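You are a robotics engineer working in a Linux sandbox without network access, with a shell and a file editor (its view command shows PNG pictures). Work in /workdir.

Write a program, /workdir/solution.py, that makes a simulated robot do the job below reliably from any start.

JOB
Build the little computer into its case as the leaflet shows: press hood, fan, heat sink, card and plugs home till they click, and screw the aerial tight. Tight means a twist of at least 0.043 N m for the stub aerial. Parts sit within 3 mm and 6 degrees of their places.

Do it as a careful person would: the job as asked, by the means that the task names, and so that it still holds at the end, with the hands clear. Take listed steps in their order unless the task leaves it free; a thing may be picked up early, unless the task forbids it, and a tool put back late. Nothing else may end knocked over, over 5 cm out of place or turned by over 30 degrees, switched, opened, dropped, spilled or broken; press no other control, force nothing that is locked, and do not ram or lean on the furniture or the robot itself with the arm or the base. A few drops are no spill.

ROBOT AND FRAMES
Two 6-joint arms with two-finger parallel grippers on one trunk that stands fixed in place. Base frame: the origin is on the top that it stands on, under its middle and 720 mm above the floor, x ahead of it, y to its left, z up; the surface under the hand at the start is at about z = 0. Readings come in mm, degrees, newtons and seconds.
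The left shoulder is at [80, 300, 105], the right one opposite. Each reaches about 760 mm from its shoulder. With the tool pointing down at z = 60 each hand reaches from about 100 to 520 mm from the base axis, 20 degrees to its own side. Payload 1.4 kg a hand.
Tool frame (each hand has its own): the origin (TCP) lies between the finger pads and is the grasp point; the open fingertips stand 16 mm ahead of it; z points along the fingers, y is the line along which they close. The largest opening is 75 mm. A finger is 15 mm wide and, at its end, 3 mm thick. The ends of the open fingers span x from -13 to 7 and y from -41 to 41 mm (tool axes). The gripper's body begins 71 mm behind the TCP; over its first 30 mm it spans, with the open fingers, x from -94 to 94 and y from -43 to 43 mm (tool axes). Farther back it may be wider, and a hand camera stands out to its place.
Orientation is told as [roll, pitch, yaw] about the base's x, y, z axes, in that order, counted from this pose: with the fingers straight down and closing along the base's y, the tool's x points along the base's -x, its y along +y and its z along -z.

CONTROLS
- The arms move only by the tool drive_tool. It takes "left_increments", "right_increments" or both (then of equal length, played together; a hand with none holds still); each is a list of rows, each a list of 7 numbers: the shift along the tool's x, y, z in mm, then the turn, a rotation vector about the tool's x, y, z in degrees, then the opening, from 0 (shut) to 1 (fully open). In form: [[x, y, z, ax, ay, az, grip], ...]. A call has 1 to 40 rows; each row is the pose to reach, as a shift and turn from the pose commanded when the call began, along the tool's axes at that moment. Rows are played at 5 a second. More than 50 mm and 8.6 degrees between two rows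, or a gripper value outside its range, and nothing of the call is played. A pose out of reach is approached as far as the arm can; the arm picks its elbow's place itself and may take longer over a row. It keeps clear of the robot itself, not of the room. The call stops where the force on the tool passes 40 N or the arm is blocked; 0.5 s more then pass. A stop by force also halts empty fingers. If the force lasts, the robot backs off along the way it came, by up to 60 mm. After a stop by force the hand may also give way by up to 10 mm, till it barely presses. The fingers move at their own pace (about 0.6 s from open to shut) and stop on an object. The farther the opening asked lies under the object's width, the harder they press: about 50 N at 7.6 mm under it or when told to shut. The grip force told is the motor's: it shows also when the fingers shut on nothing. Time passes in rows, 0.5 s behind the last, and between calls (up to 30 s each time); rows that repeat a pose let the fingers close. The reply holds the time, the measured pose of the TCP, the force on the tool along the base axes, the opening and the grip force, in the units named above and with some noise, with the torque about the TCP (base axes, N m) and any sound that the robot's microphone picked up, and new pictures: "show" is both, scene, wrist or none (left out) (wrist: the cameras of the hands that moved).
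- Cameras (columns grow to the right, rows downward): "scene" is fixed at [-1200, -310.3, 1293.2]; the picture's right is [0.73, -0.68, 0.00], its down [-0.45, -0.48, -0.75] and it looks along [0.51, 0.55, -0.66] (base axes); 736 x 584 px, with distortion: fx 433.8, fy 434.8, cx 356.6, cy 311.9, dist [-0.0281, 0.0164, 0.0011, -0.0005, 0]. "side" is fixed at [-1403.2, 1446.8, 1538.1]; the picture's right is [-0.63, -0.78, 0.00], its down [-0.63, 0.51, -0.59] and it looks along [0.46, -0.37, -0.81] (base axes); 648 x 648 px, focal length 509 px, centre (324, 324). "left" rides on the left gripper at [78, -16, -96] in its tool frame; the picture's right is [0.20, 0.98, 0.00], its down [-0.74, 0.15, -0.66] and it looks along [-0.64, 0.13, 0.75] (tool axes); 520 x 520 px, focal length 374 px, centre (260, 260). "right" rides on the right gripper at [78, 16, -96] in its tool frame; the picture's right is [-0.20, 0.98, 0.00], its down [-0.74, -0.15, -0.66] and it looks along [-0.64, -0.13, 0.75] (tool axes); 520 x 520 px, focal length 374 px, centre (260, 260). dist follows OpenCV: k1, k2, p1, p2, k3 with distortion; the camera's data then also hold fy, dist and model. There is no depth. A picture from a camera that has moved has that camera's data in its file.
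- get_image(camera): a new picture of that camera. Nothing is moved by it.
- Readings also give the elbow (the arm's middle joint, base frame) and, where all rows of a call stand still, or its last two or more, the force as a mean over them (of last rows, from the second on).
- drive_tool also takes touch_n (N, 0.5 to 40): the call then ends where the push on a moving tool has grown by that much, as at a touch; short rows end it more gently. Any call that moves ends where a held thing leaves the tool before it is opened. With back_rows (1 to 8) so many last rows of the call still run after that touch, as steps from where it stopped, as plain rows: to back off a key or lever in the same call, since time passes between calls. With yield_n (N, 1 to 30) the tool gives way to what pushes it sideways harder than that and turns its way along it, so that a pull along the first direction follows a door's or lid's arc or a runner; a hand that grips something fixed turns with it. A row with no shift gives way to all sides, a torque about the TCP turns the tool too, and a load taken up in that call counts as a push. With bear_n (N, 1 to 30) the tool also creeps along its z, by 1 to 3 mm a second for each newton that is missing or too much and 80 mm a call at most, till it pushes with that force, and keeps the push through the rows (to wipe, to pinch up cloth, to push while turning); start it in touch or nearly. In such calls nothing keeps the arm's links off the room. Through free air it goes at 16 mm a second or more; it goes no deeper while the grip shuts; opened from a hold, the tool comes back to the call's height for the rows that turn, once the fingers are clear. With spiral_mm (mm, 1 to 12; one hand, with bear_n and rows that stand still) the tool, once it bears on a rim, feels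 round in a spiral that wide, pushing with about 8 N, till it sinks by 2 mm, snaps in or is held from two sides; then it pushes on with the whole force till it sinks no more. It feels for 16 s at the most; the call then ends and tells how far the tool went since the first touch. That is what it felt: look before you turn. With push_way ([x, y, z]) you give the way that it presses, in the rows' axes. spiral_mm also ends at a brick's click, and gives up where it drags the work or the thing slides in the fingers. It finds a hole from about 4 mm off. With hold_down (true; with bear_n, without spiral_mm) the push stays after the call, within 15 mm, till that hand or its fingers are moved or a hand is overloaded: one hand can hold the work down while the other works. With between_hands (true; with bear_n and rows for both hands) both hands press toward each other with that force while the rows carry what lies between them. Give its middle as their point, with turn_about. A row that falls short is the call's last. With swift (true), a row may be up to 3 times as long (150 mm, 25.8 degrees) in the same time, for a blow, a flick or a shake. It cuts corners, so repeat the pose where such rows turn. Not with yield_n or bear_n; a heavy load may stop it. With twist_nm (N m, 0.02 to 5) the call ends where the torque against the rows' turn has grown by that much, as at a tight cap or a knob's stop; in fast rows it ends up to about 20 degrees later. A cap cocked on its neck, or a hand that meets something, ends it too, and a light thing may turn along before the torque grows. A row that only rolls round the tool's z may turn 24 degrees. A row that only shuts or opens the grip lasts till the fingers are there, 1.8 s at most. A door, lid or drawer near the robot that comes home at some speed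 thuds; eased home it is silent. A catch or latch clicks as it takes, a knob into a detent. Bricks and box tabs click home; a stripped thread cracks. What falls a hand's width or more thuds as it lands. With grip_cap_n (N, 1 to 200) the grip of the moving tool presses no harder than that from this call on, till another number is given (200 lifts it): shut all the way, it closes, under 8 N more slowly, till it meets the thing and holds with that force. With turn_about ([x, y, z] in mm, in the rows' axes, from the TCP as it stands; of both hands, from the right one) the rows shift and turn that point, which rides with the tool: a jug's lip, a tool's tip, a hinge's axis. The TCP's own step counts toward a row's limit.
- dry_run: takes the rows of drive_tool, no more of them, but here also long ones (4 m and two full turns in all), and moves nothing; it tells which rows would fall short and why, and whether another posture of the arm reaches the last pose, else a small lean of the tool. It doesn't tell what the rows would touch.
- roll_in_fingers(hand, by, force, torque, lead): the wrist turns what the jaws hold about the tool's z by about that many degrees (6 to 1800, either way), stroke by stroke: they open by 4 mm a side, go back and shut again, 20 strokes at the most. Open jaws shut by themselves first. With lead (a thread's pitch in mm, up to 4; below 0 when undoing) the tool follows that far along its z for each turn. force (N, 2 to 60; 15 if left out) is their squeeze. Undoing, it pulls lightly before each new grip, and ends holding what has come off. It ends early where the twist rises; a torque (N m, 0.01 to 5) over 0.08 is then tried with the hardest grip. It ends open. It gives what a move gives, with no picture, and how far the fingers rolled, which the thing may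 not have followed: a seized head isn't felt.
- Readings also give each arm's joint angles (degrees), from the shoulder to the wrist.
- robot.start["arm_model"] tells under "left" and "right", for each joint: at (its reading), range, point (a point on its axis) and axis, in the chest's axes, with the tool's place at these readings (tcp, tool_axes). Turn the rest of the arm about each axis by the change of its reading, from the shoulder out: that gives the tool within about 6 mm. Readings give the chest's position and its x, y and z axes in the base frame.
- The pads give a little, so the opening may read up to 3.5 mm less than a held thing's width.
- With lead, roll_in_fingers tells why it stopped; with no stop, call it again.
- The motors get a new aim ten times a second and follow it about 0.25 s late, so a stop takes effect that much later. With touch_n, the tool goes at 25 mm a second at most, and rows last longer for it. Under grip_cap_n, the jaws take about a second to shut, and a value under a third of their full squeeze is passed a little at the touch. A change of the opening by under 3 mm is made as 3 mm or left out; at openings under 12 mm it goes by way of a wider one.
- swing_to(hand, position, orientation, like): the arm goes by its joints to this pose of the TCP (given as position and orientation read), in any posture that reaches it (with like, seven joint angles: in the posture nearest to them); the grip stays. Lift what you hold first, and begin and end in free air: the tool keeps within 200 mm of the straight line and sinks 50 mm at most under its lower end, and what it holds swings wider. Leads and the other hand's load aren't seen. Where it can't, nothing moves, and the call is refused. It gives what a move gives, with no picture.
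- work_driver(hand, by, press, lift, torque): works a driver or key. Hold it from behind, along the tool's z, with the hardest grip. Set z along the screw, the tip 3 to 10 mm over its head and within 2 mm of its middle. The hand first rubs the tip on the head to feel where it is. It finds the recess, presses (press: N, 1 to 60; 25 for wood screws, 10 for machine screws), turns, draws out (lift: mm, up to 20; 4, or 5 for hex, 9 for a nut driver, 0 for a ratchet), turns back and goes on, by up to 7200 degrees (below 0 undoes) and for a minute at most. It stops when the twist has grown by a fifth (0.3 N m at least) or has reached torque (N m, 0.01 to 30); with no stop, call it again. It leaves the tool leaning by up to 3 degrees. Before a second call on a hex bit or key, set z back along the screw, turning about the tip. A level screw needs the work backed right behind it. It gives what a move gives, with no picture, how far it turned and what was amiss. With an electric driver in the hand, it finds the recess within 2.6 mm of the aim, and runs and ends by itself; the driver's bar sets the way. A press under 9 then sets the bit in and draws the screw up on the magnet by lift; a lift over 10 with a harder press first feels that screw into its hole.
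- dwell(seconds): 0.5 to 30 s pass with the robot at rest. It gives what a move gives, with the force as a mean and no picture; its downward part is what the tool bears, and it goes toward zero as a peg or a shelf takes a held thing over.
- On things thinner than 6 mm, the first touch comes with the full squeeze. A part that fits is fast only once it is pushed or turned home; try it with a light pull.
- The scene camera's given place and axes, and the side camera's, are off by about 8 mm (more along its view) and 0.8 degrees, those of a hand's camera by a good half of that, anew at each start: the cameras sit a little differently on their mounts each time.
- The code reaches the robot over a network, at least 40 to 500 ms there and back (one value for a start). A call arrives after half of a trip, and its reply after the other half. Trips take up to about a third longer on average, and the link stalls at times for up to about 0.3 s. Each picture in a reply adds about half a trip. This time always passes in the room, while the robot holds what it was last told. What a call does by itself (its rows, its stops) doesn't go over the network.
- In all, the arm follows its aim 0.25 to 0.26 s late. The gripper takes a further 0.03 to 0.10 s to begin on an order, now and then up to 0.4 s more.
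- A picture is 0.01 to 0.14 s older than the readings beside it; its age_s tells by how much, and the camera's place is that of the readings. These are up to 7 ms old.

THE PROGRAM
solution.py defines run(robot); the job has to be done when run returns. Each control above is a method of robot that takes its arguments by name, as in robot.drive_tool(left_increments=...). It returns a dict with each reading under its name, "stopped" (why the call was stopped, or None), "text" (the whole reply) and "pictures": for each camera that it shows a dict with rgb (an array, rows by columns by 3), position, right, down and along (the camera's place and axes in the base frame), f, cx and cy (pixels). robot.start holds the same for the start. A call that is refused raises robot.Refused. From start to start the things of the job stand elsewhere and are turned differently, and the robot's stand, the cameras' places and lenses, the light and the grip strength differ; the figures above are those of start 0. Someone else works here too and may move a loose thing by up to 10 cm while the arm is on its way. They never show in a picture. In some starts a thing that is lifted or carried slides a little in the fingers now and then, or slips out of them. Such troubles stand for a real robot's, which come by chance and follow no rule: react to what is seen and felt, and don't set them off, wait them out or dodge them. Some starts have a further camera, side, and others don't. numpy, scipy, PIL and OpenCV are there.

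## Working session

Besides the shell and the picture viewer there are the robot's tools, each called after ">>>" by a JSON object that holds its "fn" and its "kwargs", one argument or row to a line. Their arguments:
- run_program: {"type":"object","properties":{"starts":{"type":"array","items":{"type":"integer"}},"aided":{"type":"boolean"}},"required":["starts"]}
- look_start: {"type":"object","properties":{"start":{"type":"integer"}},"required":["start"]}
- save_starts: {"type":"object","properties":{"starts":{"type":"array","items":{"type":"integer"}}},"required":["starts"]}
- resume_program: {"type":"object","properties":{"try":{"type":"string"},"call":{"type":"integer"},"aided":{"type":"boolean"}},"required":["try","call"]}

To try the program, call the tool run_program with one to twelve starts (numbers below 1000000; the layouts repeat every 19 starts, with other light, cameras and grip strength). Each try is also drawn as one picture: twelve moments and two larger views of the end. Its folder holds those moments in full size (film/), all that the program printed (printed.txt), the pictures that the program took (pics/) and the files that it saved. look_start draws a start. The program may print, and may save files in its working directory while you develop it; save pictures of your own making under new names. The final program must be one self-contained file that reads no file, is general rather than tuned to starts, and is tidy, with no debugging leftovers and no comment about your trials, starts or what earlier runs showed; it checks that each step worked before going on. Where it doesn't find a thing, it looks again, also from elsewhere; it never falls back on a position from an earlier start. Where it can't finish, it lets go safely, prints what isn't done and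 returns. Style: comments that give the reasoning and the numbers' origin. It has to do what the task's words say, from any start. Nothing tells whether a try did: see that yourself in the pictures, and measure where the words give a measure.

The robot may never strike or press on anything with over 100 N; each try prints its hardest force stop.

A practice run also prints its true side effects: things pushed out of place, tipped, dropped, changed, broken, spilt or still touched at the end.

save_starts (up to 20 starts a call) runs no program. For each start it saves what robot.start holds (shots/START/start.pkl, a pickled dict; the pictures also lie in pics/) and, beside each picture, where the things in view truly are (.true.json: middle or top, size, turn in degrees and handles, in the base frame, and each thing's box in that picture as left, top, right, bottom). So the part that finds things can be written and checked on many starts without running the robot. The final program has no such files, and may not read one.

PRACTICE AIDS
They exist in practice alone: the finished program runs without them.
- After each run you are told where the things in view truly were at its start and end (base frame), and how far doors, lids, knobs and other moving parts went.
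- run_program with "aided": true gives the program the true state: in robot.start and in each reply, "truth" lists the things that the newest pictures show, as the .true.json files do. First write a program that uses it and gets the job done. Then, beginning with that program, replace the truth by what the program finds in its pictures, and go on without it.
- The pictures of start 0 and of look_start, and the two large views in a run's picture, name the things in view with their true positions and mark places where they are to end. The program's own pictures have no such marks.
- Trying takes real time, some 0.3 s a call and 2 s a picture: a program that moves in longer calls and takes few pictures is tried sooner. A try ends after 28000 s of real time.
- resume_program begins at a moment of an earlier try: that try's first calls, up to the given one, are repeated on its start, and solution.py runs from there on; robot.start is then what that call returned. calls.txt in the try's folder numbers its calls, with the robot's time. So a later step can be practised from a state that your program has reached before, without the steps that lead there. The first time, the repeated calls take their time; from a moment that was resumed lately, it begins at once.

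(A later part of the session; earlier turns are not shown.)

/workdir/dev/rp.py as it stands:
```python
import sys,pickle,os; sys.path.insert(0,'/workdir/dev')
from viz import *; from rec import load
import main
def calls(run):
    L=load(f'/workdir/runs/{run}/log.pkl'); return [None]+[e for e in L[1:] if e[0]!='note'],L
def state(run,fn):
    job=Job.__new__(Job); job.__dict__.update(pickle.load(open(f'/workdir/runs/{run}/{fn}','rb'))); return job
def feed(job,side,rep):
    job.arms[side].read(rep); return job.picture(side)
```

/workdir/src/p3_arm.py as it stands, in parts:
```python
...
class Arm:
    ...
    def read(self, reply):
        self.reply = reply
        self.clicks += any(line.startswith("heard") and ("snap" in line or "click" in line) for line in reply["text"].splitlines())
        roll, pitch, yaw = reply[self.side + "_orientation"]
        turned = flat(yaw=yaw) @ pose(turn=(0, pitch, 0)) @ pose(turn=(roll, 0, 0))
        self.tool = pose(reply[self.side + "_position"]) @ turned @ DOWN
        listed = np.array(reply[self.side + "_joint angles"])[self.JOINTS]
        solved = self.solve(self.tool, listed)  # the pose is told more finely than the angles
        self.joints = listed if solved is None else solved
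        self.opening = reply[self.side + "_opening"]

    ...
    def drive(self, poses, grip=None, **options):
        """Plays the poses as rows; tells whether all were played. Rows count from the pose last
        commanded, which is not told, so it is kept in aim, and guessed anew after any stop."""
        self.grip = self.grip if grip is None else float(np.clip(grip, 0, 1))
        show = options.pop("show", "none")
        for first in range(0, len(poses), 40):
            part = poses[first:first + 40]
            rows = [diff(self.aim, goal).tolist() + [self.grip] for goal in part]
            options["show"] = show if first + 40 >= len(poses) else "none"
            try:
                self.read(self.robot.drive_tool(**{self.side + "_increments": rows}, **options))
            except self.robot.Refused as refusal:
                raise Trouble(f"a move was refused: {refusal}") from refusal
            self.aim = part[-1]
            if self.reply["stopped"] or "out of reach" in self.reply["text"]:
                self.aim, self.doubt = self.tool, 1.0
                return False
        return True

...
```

```bash
cd /workdir/runs; f(){ grep -v '^   see\|^   sight' 021_start$1/verbose.txt; }; f 60 | sed -n '/boar_done/,/Trouble/p' | cut -c1-200; f 62 | sed -n '/PLAN hood/,/lifted/p' | cut -c1-150; cd ../dev; cat > _t.py <<'E'
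from rp import *
C,L=calls('021_start57')
job=state('021_start57','state_145_aerial_done.pkl'.replace('aerial','aeri'))
for n in range(146,152):
    c=C[n]
    if c[0]=='drive_tool': print(n,c[2]['left_joint angles'],[l for l in c[2]['text'].split('\n') if 'allow' in l][:1])
print(job.belief.errors)
for r in ('021_start70','021_start73','021_start62','021_start57'):
    C,L=calls(r); 
    for s in ('left','right'): print(r,s,np.sort([c[2][s+'_joint angles'][4] for c in C[1:] if c[0]=='drive_tool'])[-12:])
E
python _t.py
```

```text
STATE 41 boar_done t 96.4 cpu 14.6
   [42 dry_run t=None] None ["right hand would fall short: row 10 (row 10: the arm would meet the robot's body; short by 41.0 mm and 5.0 degrees; no clear posture reaches the last pose from here; it d
   [43 dry_run t=None] None ["right hand would fall short: row 10 (row 10: the arm would meet the robot's body; short by 21.0 mm and 3.0 degrees; no clear posture reaches the last pose from here; it d
   [44 dry_run t=None] None ["right hand would fall short: row 10 (row 10: the arm would meet the robot's body; short by 39.0 mm and 8.0 degrees; no clear posture reaches the last pose from here)"]
PLAN heat sink left 22 8.0 board -3.7
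Trouble with the heat sink: no free way for the left arm.
PLAN hood right 58.7 4.0 base 8.0
  hover [-11.1    2.47 -40.13   0.52  -1.29   0.04] [ 0.3   0.16 -1.11  0.86  0.27 -0.07]
  hover [ 1.09 -1.84  0.87  0.14  0.21  0.2 ] [-0.01  0.33 -0.33  0.01  0.1   0.12]
  hover [ 0.74  0.07 -1.22 -0.02 -0.19 -0.09] [-0.11 -0.38  0.43 -0.16 -0.15 -0.19]
  down [ 2.27  0.29  3.07 -0.41  0.27  0.  ] [-0.04  0.01  0.47 -0.09  0.02  0.08] [4.1, 2.4, 1.3]
  hover [ 0.27  0.47 -7.43 -0.22 -0.05 -0.07] [-0.09 -0.56  1.01 -0.58 -0.08 -0.06]
  hover [-0.44  0.   -1.    0.04  0.05  0.05] [ 0.11  0.13 -0.47  0.32  0.11  0.04]
  down [ 2.78  0.97  6.44 -0.62  0.75  0.24] [-0.06  0.66  0.21 -0.02 -0.05  0.03] [7.1, 4.8, 0.6]
  hover [-0.46  0.82 -9.16 -0.14  0.28  0.16] [-0.06 -0.79  1.15 -0.71 -0.01 -0.  ]
  hover [ 1.42  0.12  2.9  -0.23  0.47  0.21] [0.05 0.47 0.03 0.08 0.26 0.13]
  down [ 2.95  0.14  5.34 -0.55  0.72  0.38] [-0.13  0.64 -0.18  0.12 -0.13  0.07] [8.6, 5.6, 0.6]
  hover [ -1.45  -0.62 -13.16   0.32  -0.07   0.19] [-0.05 -1.    0.66 -0.36  0.05 -0.04]
  hover [ 1.8   0.46  3.25 -0.32  0.23  0.2 ] [ 0.01  0.06  0.6  -0.44 -0.06  0.07]
  hover [ 0.44  0.57  0.68 -0.08  0.01  0.02] [ 0.   -0.15  0.45 -0.23  0.01 -0.  ]
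  down [ 1.86  0.59  4.43 -0.42  0.32  0.08] [-0.1   0.29  0.45 -0.25 -0.07 -0.05] [2.2, 2.2, -0.5]
Trouble with the hood: the fingers do not get round the hood.
PLAN hood right 58.7 8.0 base 4.0
  hover [ -7.21   1.16 -46.29   0.89  -1.     0.18] [-0.03 -0.3  -0.09  0.42 -0.04 -0.12]
  hover [ 0.96  0.29 -3.85  0.03 -0.24  0.06] [-0.05 -0.57  0.21  0.27 -0.12 -0.07]
  hover [-2.01 -1.49 -3.71  0.56 -0.36 -0.14] [ 0.03 -0.11 -0.68  0.12  0.17 -0.01]
  hover [ 0.45  0.41  1.7  -0.19  0.08  0.1 ] [-0.01  0.19  0.26 -0.09 -0.07  0.08]
  down [ 1.33 -0.58  5.38 -0.38  0.45  0.21] [-0.08  0.69 -0.38 -0.04  0.    0.02] [6.7, 4.2, 1.2]
  hover [-2.52 -1.49 -8.65  0.11  0.    0.08] [-0.02 -0.36  0.41 -0.39 -0.02 -0.06]
  hover [-0.72 -1.23 -0.21  0.08  0.   -0.14] [ 0.05  0.4  -0.82  0.3   0.11 -0.16]
  down [ 3.08  0.2   7.96 -0.68  0.69  0.02] [-0.1   0.8   0.27 -0.21 -0.12 -0.02] [7.9, 5.7, 0.0]
  hover [ -0.83  -0.09 -10.3   -0.3    0.32  -0.07] [-0.08 -0.37  0.14  0.02 -0.01 -0.04]
  hover [ 0.76  0.92  1.84 -0.48  0.09  0.12] [ 0.03  0.23  0.01  0.12 -0.16  0.01]
  down [ 3.51 -0.25  6.05 -0.49  0.81  0.31] [-0.15  0.75 -0.06  0.03  0.2   0.03] [8.2, 5.4, 0.8]
  hover [ -0.26  -0.55 -11.24   0.02   0.32   0.23] [ 0.01 -0.6   0.41 -0.11 -0.07  0.05]
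  hover [ 2.37  0.71 -0.73 -0.13  0.44  0.14] [ 0.02 -0.13  0.19  0.3   0.23 -0.  ]
  down [ 0.73 -2.28  2.39  0.15  0.14  0.19] [-0.1   0.47 -0.26 -0.22 -0.07  0.07] [4.3, 3.1, 1.9]
  lifted 58.4 [ 0.41  0.11  2.62  0.14 -0.17  0.06] [ 0.02 -0.42  1.2  -0.86  0.    0.04]
146 [-14.7, -9.7, 0.0, 104.8, 79.1, 90.3, 0.7] ["right joints allow a turn about the tool's z of: [130.0, -130.0]"]
147 [41.1, 33.2, 0.0, 52.2, 83.4, 89.4, 91.3] ["left joints allow a turn about the tool's z of: [10.0, -20.0]"]
148 [40.8, 35.0, 0.0, 53.7, 83.5, 89.9, 92.4] ["left joints allow a turn about the tool's z of: [10.0, -20.0]"]
149 [41.2, 35.1, 0.0, 53.6, 83.5, 89.6, 92.5] ["left joints allow a turn about the tool's z of: [0.0, -20.0]"]
150 [40.4, 34.9, 0.0, 53.2, 83.5, 88.1, 92.2] ["left joints allow a turn about the tool's z of: [0.0, -20.0]"]
151 [40.3, 34.0, 0.0, 53.3, 83.7, 87.4, 92.1] ["left joints allow a turn about the tool's z of: [0.0, -20.0]"]
{('left', 'bias'): array([-0.73, -0.41,  0.1 ,  4.88, -0.35, -1.53]), ('left', 'stray'): array([-0.11,  0.03, -0.01, -0.08,  0.13,  0.14]), ('right', 'bias'): array([ 1.22,  0.26, -0.46,  1.27,  1.35, -1.6 ]), ('right', 'stray'): array([0.11, 0.02, 0.01, 0.03, 0.06, 0.01])}
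021_start70 left [86.  86.  86.  86.  86.  86.  86.  86.  86.1 86.1 86.3 86.6]
021_start70 right [80.8 80.9 80.9 80.9 80.9 81.1 81.3 81.5 81.5 81.9 82.3 85.1]
021_start73 left [80.8 80.8 80.8 80.8 80.8 80.9 81.  81.1 81.7 81.7 82.1 82.8]
021_start73 right [85.7 85.7 85.7 85.7 85.7 85.7 85.7 85.7 85.7 85.8 85.8 85.8]
021_start62 left [80.4 80.4 80.4 80.4 80.4 80.4 80.4 81.  81.1 81.2 81.5 82.5]
021_start62 right [81.2 81.4 81.6 81.7 81.7 81.9 82.  83.2 84.5 85.5 86.1 86.7]
021_start57 left [83.5 83.5 83.6 83.7 83.7 83.8 83.9 83.9 84.1 84.2 84.2 86.8]
021_start57 right [80.8 80.8 81.4 81.6 81.8 81.9 82.  82.2 84.2 84.9 85.  86. ]
```

```bash
cd /workdir; wc -l src/*.py dev/*.py; cat src/p0_head.py src/p3_arm.py
```

```text
    96 src/p0_head.py
   229 src/p1_shapes.py
   192 src/p2_vision.py
   291 src/p3_arm.py
   262 src/p4_cell.py
   177 src/p5_find.py
   117 src/p6_plan.py
   379 src/p7_job.py
   108 dev/_e.py
    10 dev/_t.py
    15 dev/_t2.py
    96 dev/arm0.py
    53 dev/ba.py
     9 dev/build.py
    18 dev/crops.py
     5 dev/ed.py
    38 dev/feas.py
    59 dev/fing.py
    18 dev/fits.py
    68 dev/hooks.py
    20 dev/kerr.py
    36 dev/kerr2.py
    42 dev/kin.py
    17 dev/lag.py
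    28 dev/m1.py
  1743 dev/main.py
    85 dev/pm.py
    20 dev/rec.py
     9 dev/rp.py
   229 dev/shape.py
    12 dev/sheet.py
    23 dev/stiff.py
    10 dev/sv.py
    23 dev/viz.py
  4537 total
Run 016: built-in spiral (3 mm, 8 N) does not move the part at all (friction). Misses land flat: fan 5.0, card 5.1, aerial ~6.2, plugs ~10. Radial drift in straight descents = J3/J4 out of step + slip after contact -> final descent by shoulder (J2) alone.
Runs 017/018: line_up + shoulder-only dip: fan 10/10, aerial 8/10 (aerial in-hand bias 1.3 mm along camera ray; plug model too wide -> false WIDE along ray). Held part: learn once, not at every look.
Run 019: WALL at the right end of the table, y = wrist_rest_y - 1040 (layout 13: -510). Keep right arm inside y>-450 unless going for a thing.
"""Build the little computer into its case, in the leaflet's order.

The arms' readings are off by millimetres and degrees, far more than the parts' chamfers allow.
So everything is done by sight: edge models of the parts are fitted to the hand cameras' pictures,
and one Kalman filter turns these fits into the places of the parts and the errors of the arms.
A part is lined up over its place in one picture with that place, pressed home, and looked at again.
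Lengths are in mm and angles in degrees throughout.
"""
import functools
import itertools
from dataclasses import dataclass

import cv2
import numpy as np
from scipy.optimize import nnls

cv2.setNumThreads(1)


class Trouble(Exception):
    """A step that did not work; the message says what was seen or felt."""


class Missing(Trouble):
    """A thing is not where it was, and has to be looked for."""


# ---------------------------------------------------------------------------------------------
# Rigid motions, as 4 x 4 matrices. A small one is also a 6-vector: shift, then rotation vector.

def pose(shift=(0, 0, 0), turn=(0, 0, 0)):
    m = np.eye(4)
    m[:3, :3] = cv2.Rodrigues(np.radians(np.array(turn, float)))[0]
    m[:3, 3] = shift
    return m


def frame(axes, origin):
    """A pose from axes (as columns) that were told with rounding."""
    u, _, v = np.linalg.svd(axes)
    m = pose(origin)
    m[:3, :3] = u @ v
    return m


def flat(x=0.0, y=0.0, z=0.0, yaw=0.0):
    return pose((x, y, z), (0, 0, yaw))


def inv(m):
    out = np.eye(4)
    out[:3, :3] = m[:3, :3].T
    out[:3, 3] = -m[:3, :3].T @ m[:3, 3]
    return out


def step(d):
    return pose(d[:3], d[3:])


def diff(a, b):
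    """The 6-vector d, in the axes of a, with a @ step(d) = b."""
    m = inv(a) @ b
    return np.concatenate([m[:3, 3], np.degrees(cv2.Rodrigues(m[:3, :3])[0].ravel())])


def adjoint(m):
    """Carries a small motion from the frame m into the frame that m is given in."""
    out = np.zeros((6, 6))
    out[:3, :3] = out[3:, 3:] = m[:3, :3]
    out[:3, 3:] = np.radians(np.cross(m[:3, 3], m[:3, :3].T).T)
    return out


def carry(m, points):
    return points @ m[:3, :3].T + m[:3, 3]


def norm(v):
    return np.linalg.norm(v, axis=-1)


def unit(v):
    return v / np.maximum(norm(v), 1e-12)[..., None]


def wrap(angle):
    return (angle + 180) % 360 - 180


def tilt_of(m):
    return np.degrees(np.arccos(np.clip(m[2, 2], -1, 1)))


DOWN = pose(turn=(0, 180, 0))  # the tool at roll, pitch and yaw 0
WIDEST = 75.0  # the opening at grip 1


# ---------------------------------------------------------------------------------------------
# An arm as its motors read it.

class Arm:
    JOINTS = [0, 1, 3, 4, 5, 6]  # the third of the seven that are listed does not move
    # Friction stops each joint this far short of its aim. The amount repeats well, so a joint
    # that always arrives from the same side, aimed that much beyond, lands within 0.1 degrees.
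    LAG = np.array([0.38, 0.95, 0.75, 0.58, 0.75, 0.6])
    # The sides to arrive from: those of a hand that sinks; the first and fifth cancel sideways.
    ARRIVE = np.array([1, 1, 1, -1, 1, 1])
    RUN_UP = np.array([0.7, 1.1, 1.1, 1.1, 1.0, 0.9])  # longer than a joint's jerk as it breaks loose
    JERK = 0.3  # a joint that breaks loose jumps about this far: smaller moves are left out
    STIFFNESS = np.array([1.4, 1.4, 1.4, 0.175, 0.175, 0.175])  # N m a degree, from lag and force readings

    def __init__(self, robot, side):
        self.robot, self.side = robot, side
        model, chest = robot.start["arm_model"][side], robot.start["chest position"]
        self.zero = np.array(model["at"])[self.JOINTS]
        self.points = np.array(model["point"])[self.JOINTS] + chest
        self.axes = unit(np.array(model["axis"])[self.JOINTS])
        self.limits = np.array(model["range"], float)[self.JOINTS].T
        # Leaning back further or folding tighter, the arm would meet its own stand.
        self.limits[0, 1], self.limits[1, 2] = -38, 148
        self.tool_at_zero = frame(np.transpose(model["tool_axes"]), np.add(model["tcp"], chest))
        self.clicks = 0
        self.read(robot.start)
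        self.aim, self.doubt, self.grip = self.tool, 1.0, min(self.opening / WIDEST, 1)
        self.surprise = np.zeros(6)  #D

    def chain(self, joints):
        """The tool's pose, and a point and the axis of each joint."""
        m, points, axes = np.eye(4), [], []
        for point, axis, angle in zip(self.points, self.axes, joints - self.zero):
            points.append(carry(m, point))
            axes.append(m[:3, :3] @ axis)
            link = pose(turn=axis * angle)
            link[:3, 3] = point - link[:3, :3] @ point
            m = m @ link
        return m @ self.tool_at_zero, np.array(points), np.array(axes)

    def forward(self, joints):
        return self.chain(joints)[0]

    def solve(self, goal, seed=None, margin=None):
        """Joint angles for a pose, or None. With a margin they keep so far inside their
        limits, and the tool leans as much as that needs."""
        if seed is None:
            reach = goal[:2, 3] - self.points[0, :2]
            bearing, yaw = np.degrees(np.arctan2([reach[1], -goal[0, 1]], [reach[0], goal[1, 1]]))
            seed = np.array([bearing, 0, 0, 0, 0, wrap(bearing - yaw)]) * self.axes[0, 2] + (0, 20, 90, 70, 90, 0)
        joints, weights = np.array(seed, float), np.array([1, 1, 1, 0.5, 0.5, 0.5])
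        for _ in range(25):
            tool, points, axes = self.chain(joints)
            error = weights * (np.kron(np.eye(2), tool[:3, :3]) @ diff(tool, goal))
            slopes = weights[:, None] * np.c_[np.radians(np.cross(axes, tool[:3, 3] - points)), axes].T
            move = np.linalg.solve(slopes.T @ slopes + 0.002 * np.eye(6), slopes.T @ error)
            move *= 25 / max(np.abs(move).max(), 25)
            if margin is not None:
                allowed = np.clip(joints + move, self.limits[0] + margin, self.limits[1] - margin) - joints
                held = 1e4 * (np.abs(allowed - move) > 1e-6)
                move = np.linalg.solve(slopes.T @ slopes + np.diag(0.002 + held), slopes.T @ error + held * allowed)
                move *= 25 / max(np.abs(move).max(), 25)
            joints += move
            if np.abs(move).max() < 0.01:
                return joints if norm(error[:3]) < (0.1 if margin is None else 5) else None
        return None

    def slack(self, joints):
        """How far the joints stay from their limits, their lag allowed for."""
        return -np.inf if joints is None else (np.minimum(joints - self.limits[0], self.limits[1] - joints) - self.LAG).min()

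    def read(self, reply):
        self.reply = reply
        self.clicks += any(line.startswith("heard") and ("snap" in line or "click" in line) for line in reply["text"].splitlines())
        roll, pitch, yaw = reply[self.side + "_orientation"]
        turned = flat(yaw=yaw) @ pose(turn=(0, pitch, 0)) @ pose(turn=(roll, 0, 0))
        self.tool = pose(reply[self.side + "_position"]) @ turned @ DOWN
        listed = np.array(reply[self.side + "_joint angles"])[self.JOINTS]
        solved = self.solve(self.tool, listed)  # the pose is told more finely than the angles
        self.joints = listed if solved is None else solved
        self.opening = reply[self.side + "_opening"]

    def push(self):
        """The upward force on the tool; friction alone shows as up to 4 N."""
        return self.reply[self.side + "_ft_force"][2]

    def aimed(self):
        joints = self.solve(self.aim, self.joints)
        return self.joints if joints is None else joints

    def drive(self, poses, grip=None, **options):
        """Plays the poses as rows; tells whether all were played. Rows count from the pose last
        commanded, which is not told, so it is kept in aim, and guessed anew after any stop."""
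        self.grip = self.grip if grip is None else float(np.clip(grip, 0, 1))
        show = options.pop("show", "none")
        for first in range(0, len(poses), 40):
            part = poses[first:first + 40]
            rows = [diff(self.aim, goal).tolist() + [self.grip] for goal in part]
            options["show"] = show if first + 40 >= len(poses) else "none"
            try:
                self.read(self.robot.drive_tool(**{self.side + "_increments": rows}, **options))
            except self.robot.Refused as refusal:
                raise Trouble(f"a move was refused: {refusal}") from refusal
            self.aim = part[-1]
            if self.reply["stopped"] or "out of reach" in self.reply["text"]:
                self.aim, self.doubt = self.tool, 1.0
                return False
        return True

    def would_fit(self, joints):
        """Asks whether the arm, folded to these angles from above, stays clear of itself."""
        above = np.array([joints[0], 0, 100, *joints[3:]])
        way = np.r_[np.linspace(self.aimed(), above, 7)[1:], np.linspace(above, joints, 5)[1:]]
        rows = [diff(self.aim, self.forward(q)).tolist() + [self.grip] for q in way]
        return "robot's body" not in self.robot.dry_run(**{self.side + "_increments": rows})["text"]

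    def between(self, start, end, stride):
        """Evenly spaced joint angles from start to end, that move the tool by at most stride mm
        and 8.2 degrees each (a row may have 50 and 8.6)."""
        count = 1
        while True:
            way = np.linspace(start, end, count + 1)
            tools = [self.forward(joints) for joints in way]
            steps = np.array([diff(a, b) for a, b in zip(tools, tools[1:])])
            excess = max(norm(steps[:, :3]).max() / stride, norm(steps[:, 3:]).max() / 8.2)
            if excess <= 1:
                return list(way[1:])
            count = max(count + 1, int(count * excess))

    def follow(self, way, exact=False, **options):
        """Plays joint angles through free air. Where the joints end, less the lag that their
        last motion leaves, shows what was really commanded. That is averaged into aim: each
        ending scatters by 0.15 degrees, and the lag changes by 0.3 over 30 degrees of travel."""
        expected = self.joints
        for joints in way:
            expected = np.clip(expected, joints - self.LAG, joints + self.LAG)
        doubt = self.doubt + min(norm(way[-1] - self.joints) / 100, 0.4) ** 2 + 0.003
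        if not self.drive([self.forward(joints) for joints in way], **options):
            return False
        gain = 0 if self.push() > 6 else doubt / (doubt + (0.15 if exact else 0.5) ** 2)
        self.surprise = self.joints - expected  #D
        self.aim, self.doubt = self.forward(way[-1] + gain * (self.joints - expected)), doubt * (1 - gain)
        return True

    def leading(self, way):
        """Rows for a way that starts where the joints are. Each joint is aimed ahead by its lag from
        the first row on, so that all of them start together."""
        moves = np.diff(way, axis=0)
        ahead = self.LAG * np.clip(3 * moves / (np.abs(moves).mean(0) + 1e-9), -1, 1)
        return np.where(np.abs(moves).sum(0) > self.JERK, way[1:] + ahead, way[0])

    def rates(self, joints, point):
        """How a point of the tool moves with each joint, in mm a degree."""
        tool, points, axes = self.chain(joints)
        return np.radians(np.cross(axes, carry(tool, point) - points))

    def load(self, joints, point, force):
        """How far beyond these angles to aim, for the joints' springs to press straight down with
        this force at a point of the tool. (An aim that only lies deeper would tilt the soft wrist.)"""
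        return -force * np.degrees(self.rates(joints, point)[:, 2]) / 1000 / self.STIFFNESS

    def swing(self, joints, point, drop):
        """The joint angles after the shoulder alone has lowered a point of the tool by drop."""
        return joints - np.eye(6)[1] * drop / self.rates(joints, point)[1, 2]

    def landing(self, joints, point):
        """The rows that bring every joint to its angle from the usual side. Some run-ups are
        lengthened, so that the given point of the tool comes straight down."""
        sideways = (self.ARRIVE[:, None] * self.rates(joints, point))[:, :2].T
        longer = nnls(np.r_[sideways, np.diag([0.5, 9, 9, 0.3, 0.3, 9])], np.r_[-sideways @ self.RUN_UP, np.zeros(6)])[0]
        run_up = self.ARRIVE * (self.RUN_UP + longer)
        rows = [-run_up - self.ARRIVE * self.LAG] * 2 + [self.ARRIVE * self.LAG - left * run_up for left in (0.85, 0.4, 0, 0)]
        return list(np.clip(joints + rows, self.limits[0] + 2, self.limits[1] - 2))


# ---------------------------------------------------------------------------------------------
# What is known: a tree of frames with one covariance over all of them (an error-state Kalman
# filter). A part hangs from the table, a hand or another part; a camera from its hand.

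class Belief:
    # What a joint's gear gives under the hand's weight, in degrees for each mm of its lever.
    SAG = np.array([0, 0.0009, 0.0009, 0.006, 0.006, 0])
    BIAS = np.array([1.2, 1.2, 1.2, 1.5, 1.5, 2.5])  # the readings' lasting errors
    STRAY = np.array([0.12, 0.12, 0.12, 0.2, 0.2, 0.2])  # and those that change with the posture

    def __init__(self, arms):
        self.arms, self.slots, self.cov = arms, {}, np.zeros((0, 0))
        self.parent, self.local, self.errors, self.posture = {}, {}, {}, {}
        for side, arm in arms.items():
            self.put(side + " foot", "table", pose(arm.points[0]), (4, 4, 2, 0.5, 0.5, 0.5))
            camera = arm.robot.start["pictures"][side]
            mount = inv(arm.tool) @ frame(np.c_[camera["right"], camera["down"], camera["along"]], camera["position"])
            self.put(side + " eye", side, mount, (2.5, 2.5, 5.5, 0.35, 0.35, 0.35))
            for kind, spread in (("bias", self.BIAS), ("stray", self.STRAY)):
                self.renew((side, kind), spread)
                self.errors[side, kind] = np.zeros(6)
            self.posture[side] = arm.joints

    def renew(self, key, spread):
        if key not in self.slots:
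            self.slots[key] = slice(len(self.cov), len(self.cov) + 6)
            self.cov = np.pad(self.cov, (0, 6))
        self.cov[self.slots[key]] = self.cov[:, self.slots[key]] = 0
        self.loosen(key, spread)

    def loosen(self, key, spread):
        """Adds doubt: six standard deviations, or a covariance."""
        self.cov[self.slots[key], self.slots[key]] += np.diag(np.square(spread)) if np.ndim(spread) == 1 else spread

    def put(self, name, parent, local, spread):
        self.parent[name], self.local[name] = parent, local
        self.renew(name, spread)

    def attach(self, name, parent):
        """Hangs a frame from another parent, where it is."""
        local, slopes = self.relative(parent, name)
        change = np.eye(len(self.cov))
        change[self.slots[name]] = slopes
        self.parent[name], self.local[name], self.cov = parent, local, change @ self.cov @ change.T

    def offsets(self, side, joints):
        tool, points, axes = self.arms[side].chain(joints)
        levers = (np.cross(carry(tool, np.array([-35, 0, -100])) - points, (0, 0, -1)) * axes).sum(1)
        return self.errors[side, "bias"] + self.errors[side, "stray"] + self.SAG * levers

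    def stand(self, side):
        return self.local[side + " foot"] @ pose(-self.arms[side].points[0])

    def tool_at(self, side, joints):
        """Where the tool truly is when the joints read so."""
        return self.stand(side) @ self.arms[side].forward(joints + self.offsets(side, joints))

    def joints_for(self, side, goal, seed=None, margin=None):
        """What the joints must read for the tool to be truly at the goal, or None."""
        arm, goal = self.arms[side], inv(self.stand(side)) @ goal
        joints = arm.solve(goal, seed)
        if margin is None:
            return None if joints is None else joints - self.offsets(side, joints - self.offsets(side, joints))
        near = seed if joints is None else joints
        return arm.solve(goal @ inv(arm.forward(near + self.offsets(side, near))) @ arm.forward(near), seed, margin)

    def where(self, name):
        if name == "table":
            return np.eye(4)
        if name in self.arms:
            return self.tool_at(name, self.arms[name].joints)
        return self.where(self.parent[name]) @ self.local[name]

    def slopes(self, name):
        """How the frame moves, in the table's axes, with each number of the state."""
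        if name == "table":
            return np.zeros((6, len(self.cov)))
        if name in self.arms:
            out, (_, points, axes) = self.slopes(name + " foot"), self.arms[name].chain(self.arms[name].joints)
            out[:, self.slots[name, "bias"]] = out[:, self.slots[name, "stray"]] = np.c_[np.radians(np.cross(points, axes)), axes].T
        else:
            out = self.slopes(self.parent[name])
            out[:, self.slots[name]] = adjoint(self.where(name))
        return out

    def relative(self, a, b):
        """The pose of b in a, and how it moves with the state."""
        at = self.where(b)
        return inv(self.where(a)) @ at, adjoint(inv(at)) @ (self.slopes(b) - self.slopes(a))

    def moved(self, side):
        """The passing errors fade over some 40 degrees of motion, and new ones come."""
        joints, key = self.arms[side].joints, (side, "stray")
        kept = np.exp(-norm(joints - self.posture[side]) / 40 - 0.02)
        self.errors[key] *= kept
        self.cov[self.slots[key]] *= kept
        self.cov[:, self.slots[key]] *= kept
        self.loosen(key, self.STRAY * np.sqrt(1 - kept ** 2))
        self.posture[side] = joints

    def learn(self, eye, name, fit, floor):
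        """Takes in a fit. No fit is better than the shape's sizes are: floor is its least covariance."""
        at, slopes = self.relative(eye, name)
        soften = np.linalg.inv(np.eye(6) + fit.info @ floor)
        info, evidence = soften @ fit.info, soften @ (fit.info @ diff(at, fit.at) + fit.pull)
        gain = self.cov @ slopes.T @ np.linalg.inv(np.eye(6) + info @ slopes @ self.cov @ slopes.T)
        change = gain @ evidence
        self.cov -= gain @ info @ slopes @ self.cov
        self.cov = (self.cov + self.cov.T) / 2
        for key, slot in self.slots.items():
            if key in self.local:
                self.local[key] = self.local[key] @ step(change[slot])
            else:
                self.errors[key] += change[slot]
```

```bash
cd /workdir; cat src/p4_cell.py
```

```text
# ---------------------------------------------------------------------------------------------
# The parts, in the leaflet's order.

@dataclass
class Part:
    name: str
    shape: Shape
    host: str = None      # what it goes onto ...
    seat: tuple = None    # ... and where, in the host's frame
    turns: tuple = (0,)   # the yaws in which it fits there
    clear: float = 0.0    # how far over its seat it is well clear of everything
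    lead: float = 0.0     # how far over its seat it stays when it misses its pins, socket or stud
    caught: float = 0.0   # how far it must have sunk to be pressed; sink and card hardly sink unpressed
    play: float = 0.7     # how well it is lined up: about half of what its chamfers catch
    holds: tuple = ()     # x, y, height of the fingertips, yaw of the closing line from y, width
    clicks: bool = True
    rest: float = 0.0     # how far over its seat it is let go


HALVES, QUARTERS, ROUND = (0, 180), (0, 90, 180, 270), tuple(range(0, 360, 30))
PARTS = {part.name: part for part in (
    Part("base", base_shape()),
    Part("holder", holder_shape()),
    # The board lies too flat to take by its edges: its two USB sockets make a handle.
    Part("board", board_shape(), "base", (0, 0, 15.9), (0,), 22, 6.5, 3.7, 0.8,
         ((22, -8.5, 5, 0, 25.7), (22, -8.5, 5.5, 90, 16)), clicks=False),
    Part("heat sink", sink_shape(), "board", (-18, -8, 1.9), QUARTERS, 19, 4, 4, 0.55, ((0, 0, 5, 0, 22), (0, 0, 5, 90, 22))),
    Part("card", card_shape(), "board", (-14, 19, 1.9), HALVES, 21, 5.5, 5.5, 0.6, ((0, 0, 12, 0, 4.7), (0, 0, 10, 90, 33))),
    Part("hood", hood_shape(), "base", (0, 0, 10), (0,), 24, 8, 5.5, 0.9, ((0, 0, 24, 0, 58.7),)),
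    Part("fan", fan_shape(), "hood", (-18, -8, 37.8), QUARTERS, 21, 5.3, 3.7, 0.55, ((0, 0, 4, 0, 34), (0, 0, 4, 90, 34))),
    Part("aerial", aerial_shape(), "board", (26, 18, 8.7), ROUND, 28, 7, 4.2, 0.6,
         tuple((0, 0, 41, yaw, 10.8) for yaw in ROUND[:6]), clicks=False, rest=3),
    Part("receiver", plug_shape(49.3), "board", (22.05, 0, 2.9), HALVES, 28, 11, 8, 0.6, ((0, 0, 35, 90, 18), (0, 0, 35, 0, 8.5))),
    Part("stick", plug_shape(57.3), "board", (22.05, -17, 2.9), HALVES, 28, 11, 8, 0.6, ((0, 0, 43, 90, 18), (0, 0, 43, 0, 8.5))),
)}
IN_HOLDER = {"aerial": (30.2, 20, 11.8), "receiver": (28, -20, 12), "stick": (-28, -20, 12)}
OTHER = {"left": "right", "right": "left"}
TIPS = np.array([-1.5, 0, 16])  # the middle of the fingers' ends, in the tool's frame
# The robot itself: a mast that leans back from a round foot, and the two arms' stands.
TRUNK = (Shape().turned((0, 0), [(0, 104), (60, 104)]).turned((0, 0), [(60, 80), (100, 80)])
         .hull([level(circle(46), (-2, 0), 100), level(circle(46), (-90, 0), 600)])
         .turned((60, 300), [(0, 70), (100, 70)]).turned((60, -300), [(0, 70), (100, 70)]).done(6))


# ---------------------------------------------------------------------------------------------
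# The robot at its table: seeing, and getting about.

class Cell:
    GOOD = 0.45            # the least score of a true fit; false ones of small shapes reach 0.4
    OVERHEAD = 80          # the things about that are not modelled are lower than this
    PARKED = np.array([-15, -10, 104, 80, 90, 0])  # high up and drawn in
    # Maps of the table have cells of 5 mm, with these middles.
    MAP = np.stack(np.meshgrid(np.arange(-200, 801, 5.0), np.arange(-900, 901, 5.0), indexing="ij"), -1)
    # How a part may move in the fingers, in the tool's axes: as they shut, as it is pressed, as it slips.
    CLOSING = (0.4, 1.5, 0.3, 1, 0.7, 1.5)
    PRESSED = (0.25, 0.2, 0.5, 0.4, 1, 0.3)
    SLIPPING = (0.8, 0.3, 4, 0.7, 5, 0.7)

    def __init__(self, robot):
        self.robot = robot
        self.arms = {side: Arm(robot, side) for side in ("left", "right")}
        self.belief = Belief(self.arms)
        self.held = {side: None for side in self.arms}
        self.seated = []
        self.stirred = set()  # held parts that may have moved in the fingers since they were measured
        self.clutter = np.full(self.MAP.shape[:2], -np.inf)  # how high unknown things may stand

    def known(self):
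        return [name for name in PARTS if name in self.belief.parent]

    def picture(self, side):
        """The picture that came with the arm's last move, or else a new one."""
        arm = self.arms[side]
        if side not in arm.reply["pictures"]:
            arm.reply["pictures"] = self.robot.get_image(camera=side)["pictures"]
        self.belief.moved(side)
        return Picture(arm.reply["pictures"][side])

    def hiders(self, side, but):
        """What may hide a shape from this camera, each grown by the doubt about its place."""
        to_eye = inv(self.belief.where(side + " eye"))
        things = [(PARTS[name].shape, to_eye @ self.belief.where(name), 0.3) for name in self.known() if name != but]
        opening = self.arms[side].opening + (3 if self.held[side] == but else 0)  # the pads sink into a held part
        return things + [(hand_shape(round(opening)), to_eye @ self.belief.where(side), 0.8)]

    def see_fingers(self, side, picture):
        """The open fingers show how the camera sits on its hand."""
        at, slopes = self.belief.relative(side + " eye", side)
        fit = picture.search(hand_shape(self.arms[side].opening), at, slopes @ self.belief.cov @ slopes.T, [])
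        if fit.score > 0.5:
            self.belief.learn(side + " eye", side, fit, np.diag(np.square((0.3, 0.3, 0.3, 0.5, 0.5, 0.5))))
        return fit.score > 0.5

    def in_fingers(self, name, spread):
        to_part = adjoint(inv(self.belief.local[name]))
        return to_part @ np.diag(np.square(spread)) @ to_part.T

    def play_of(self, name):
        """How the part may have got away from where it is believed to be, as a covariance."""
        parent = self.belief.parent[name]
        if parent in self.arms:
            return self.in_fingers(name, self.SLIPPING)
        return np.diag(np.square((6, 6, 0.1, 0.05, 0.05, 4) if parent == "table" else (1, 1, 2, 1.5, 1.5, 2)))

    def floor_of(self, name, at):
        """A fit's least error. Rounded edges and highlights shift an outline by some 0.2 mm, which
        on a small part looks like a large change of distance or tilt."""
        shape = PARTS[name].shape
        ray = (inv(at)[:3, 3] - shape.middle) * 0.25 / shape.radius
        floor = np.diag(np.square([0.1] * 3 + [np.degrees(0.15 / shape.radius)] * 3))
        floor[:3, :3] += np.outer(ray, ray)
        floor[5, 5] += 1e4 * (PARTS[name].turns == ROUND)  # nothing shows a round part's yaw
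        to_origin = adjoint(pose(shape.middle))
        return to_origin @ floor @ to_origin.T * (3 if self.belief.parent[name] in self.arms else 1)

    def see(self, side, picture, name):
        """Measures a part in the picture; tells whether it was there."""
        belief, shape, eye = self.belief, PARTS[name].shape, side + " eye"
        at, slopes = belief.relative(eye, name)
        cov, others = slopes @ belief.cov @ slopes.T, self.hiders(side, name)
        fit = picture.search(shape, at, cov + np.diag([0.04] * 6), others, keep=2)
        if fit.score < 0.75 and name not in self.seated:
            wide = picture.search(shape, at, cov + self.play_of(name), others)
            if wide.score > max(fit.score + 0.07, self.GOOD) and wide.pixels > 0.6 * fit.pixels:
                before, after = (picture.project(carry(m, shape.sparse)) for m in (at, wide.at))
                if norm(after - before).mean() > 1.5:
                    belief.loosen(name, self.play_of(name))
                    self.stirred.add(name)
                    fit = wide
                    print("   WIDE", name)  #D
        self.last = name, fit, others, at  #D
        if fit.score < self.GOOD or fit.pixels < 80:
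            return False
        # A held part shows the same side in every picture: a second look would only repeat the errors.
        if belief.parent[name] not in self.arms or name in self.stirred:
            belief.learn(eye, name, fit, self.floor_of(name, at))
        self.stirred.discard(name)
        return True

    def look(self, side, *names):
        """Measures the parts in a new picture; returns those that were not seen."""
        picture = self.picture(side)
        return [name for name in names if not self.see(side, picture, name)]

    def obstacles(self, but=()):
        loads = self.held.values()
        return [(PARTS[name].shape, self.belief.where(name)) for name in self.known()
                if name not in but and name not in loads] + [(TRUNK, np.eye(4))]

    def cells(self, points):
        index = np.round((points[..., :2] - self.MAP[0, 0]) / 5).astype(int)
        return tuple(np.moveaxis(np.clip(index, 0, np.subtract(self.MAP.shape[:2], 1)), -1, 0))

    def intrusion(self, points):
        """How deep the points may reach into unknown things."""
        return (self.clutter[self.cells(points)] - points[:, 2]).max()

    def is_free(self, side, way, floor, wary):
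        """Whether the hand and its load keep over the floor, and 12 mm clear of all, at these joint angles."""
        moving = [(hand_shape(round(self.arms[side].opening)), np.eye(4))]
        if self.held[side]:
            moving.append((PARTS[self.held[side]].shape, self.belief.local[self.held[side]]))
        things = self.obstacles() + [(hand_shape(75), self.belief.where(OTHER[side]))]
        for joints in way:
            tool = self.belief.tool_at(side, joints)
            for shape, local in moving:
                at = tool @ local
                points = carry(at, shape.sparse)
                if points[:, 2].min() < floor or wary and self.intrusion(points) > -10:
                    return False
                if any(gap(shape, at, other, other_at, 12) < (12 if wary else 3) for other, other_at in things):
                    return False
        return True

    def climb(self, side, joints, height):
        """Joint angles straight up from these, until the tool is at this height. Far out, the
        wrist's range ends, and the tool leans."""
        way, tool = [joints], self.belief.tool_at(side, joints)
        rise = height - tool[2, 3]
        for up in np.linspace(0, rise, int(np.ceil(rise / 25)) + 1)[1:] if rise > 1 else ():
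            joints = self.belief.joints_for(side, flat(z=up) @ tool, joints, margin=3)
            if joints is None:
                break
            way.append(joints)
        return way

    def route(self, side, start, end):
        """A way from start to end: straight up, across at the least height that is free, straight down."""
        arm = self.arms[side]
        far = norm(arm.forward(start)[:2, 3] - arm.forward(end)[:2, 3]) > 40
        for wary, height in itertools.product((True, False), range(100 if far else 40, 280, 20)):
            up, down = self.climb(side, start, height), self.climb(side, end, height)[::-1]
            middle = (up[-1] + down[0]) / 2
            for bend in (None, (0, -15, 8, 0, 0, 0), (0, 12, -16, 0, 0, 0)):  # straight, drawn in, or further out
                stops = [up[-1], down[0]] if bend is None else [up[-1], middle + bend, down[0]]
                across = [up[-1]] + [q for a, b in zip(stops, stops[1:]) for q in arm.between(a, b, 25)]
                if (bend is None or arm.slack(stops[1]) > 0) and self.is_free(side, across, self.OVERHEAD if far else 10, wary):
                    # The arm runs 0.25 s behind and would cut the corners: it waits a row at each.
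                    return up + ([up[-1]] if len(up) > 1 else []) + stops[1:] + ([down[0]] if len(down) > 1 else []) + down[1:]
        raise Trouble(f"no free way for the {side} arm")

    def play(self, side, stops, last=(), **options):
        """Moves through the stops, then plays the rows last."""
        arm = self.arms[side]
        way = [q for a, b in zip([arm.aimed()] + stops, stops) for q in arm.between(a, b, 45)]
        if not arm.follow(way + list(last), **options):
            raise Trouble(f"the {side} arm was stopped: {arm.reply['stopped'] or 'out of reach'}")

    def reach(self, side, goal, lean=2.0):
        """Joint angles for a pose. Far out the wrist's range ends, and the tool may lean so much."""
        joints = self.belief.joints_for(side, goal)
        if joints is not None and self.arms[side].slack(joints) < 0:
            joints = self.belief.joints_for(side, goal, joints, margin=1)
        if joints is None or norm(diff(goal, self.belief.tool_at(side, joints))[3:]) > lean:
            raise Trouble(f"the {side} arm cannot reach {goal[:3, 3].round()}")
        return joints

    def travel(self, side, joints, **options):
        arm = self.arms[side]
        self.play(side, self.route(side, arm.joints, joints)[1:], [joints] * 2, **options)

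    def park(self, side):
        if np.abs(self.arms[side].joints - self.PARKED).max() > 5:
            self.travel(side, self.PARKED)

    def foot(self, side):
        """The point of the tool that comes down first: under the held part, or the fingertips."""
        return self.belief.local[self.held[side]][:3, 3] if self.held[side] else TIPS

    def land(self, side, joints, **options):
        """A short, exact move."""
        rows = self.arms[side].landing(joints, self.foot(side))
        rise = self.belief.where(side)[2, 3] - self.belief.tool_at(side, rows[0])[2, 3]
        stops = self.climb(side, joints, self.belief.tool_at(side, joints)[2, 3] + rise)[:0:-1] if rise > 15 else []
        self.play(side, stops + rows[:1], rows[1:], exact=True, **options)

    def rows_through(self, side, poses):
        arm = self.arms[side]
        way = [arm.joints]
        for goal in poses:
            joints = self.belief.joints_for(side, goal, way[-1], margin=2)
            way.append(way[-1] if joints is None else joints)
        return list(arm.leading(np.array(way)))

    def line_to(self, side, goal, stride):
        start = self.belief.where(side)
        shift = diff(start, goal)
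        count = int(np.ceil(max(norm(shift[:3]) / stride, norm(shift[3:]) / 4, 1)))
        return self.rows_through(side, [start @ step(shift * (i + 1) / count) for i in range(count)])

    def glide(self, side, goal, stride=8, **options):
        """A straight move at close quarters."""
        rows = self.line_to(side, goal, stride)
        self.play(side, rows[:1], rows[1:] + rows[-1:] * 2, **options)

    def bear(self, side, rows, **options):
        """Plays rows in touch with something, where the joints' lag tells nothing of the aim."""
        arm = self.arms[side]
        way = [q for a, b in zip([arm.aimed()] + rows, rows) for q in arm.between(a, b, 45)]
        return arm.drive([arm.forward(joints) for joints in way], **options)
```

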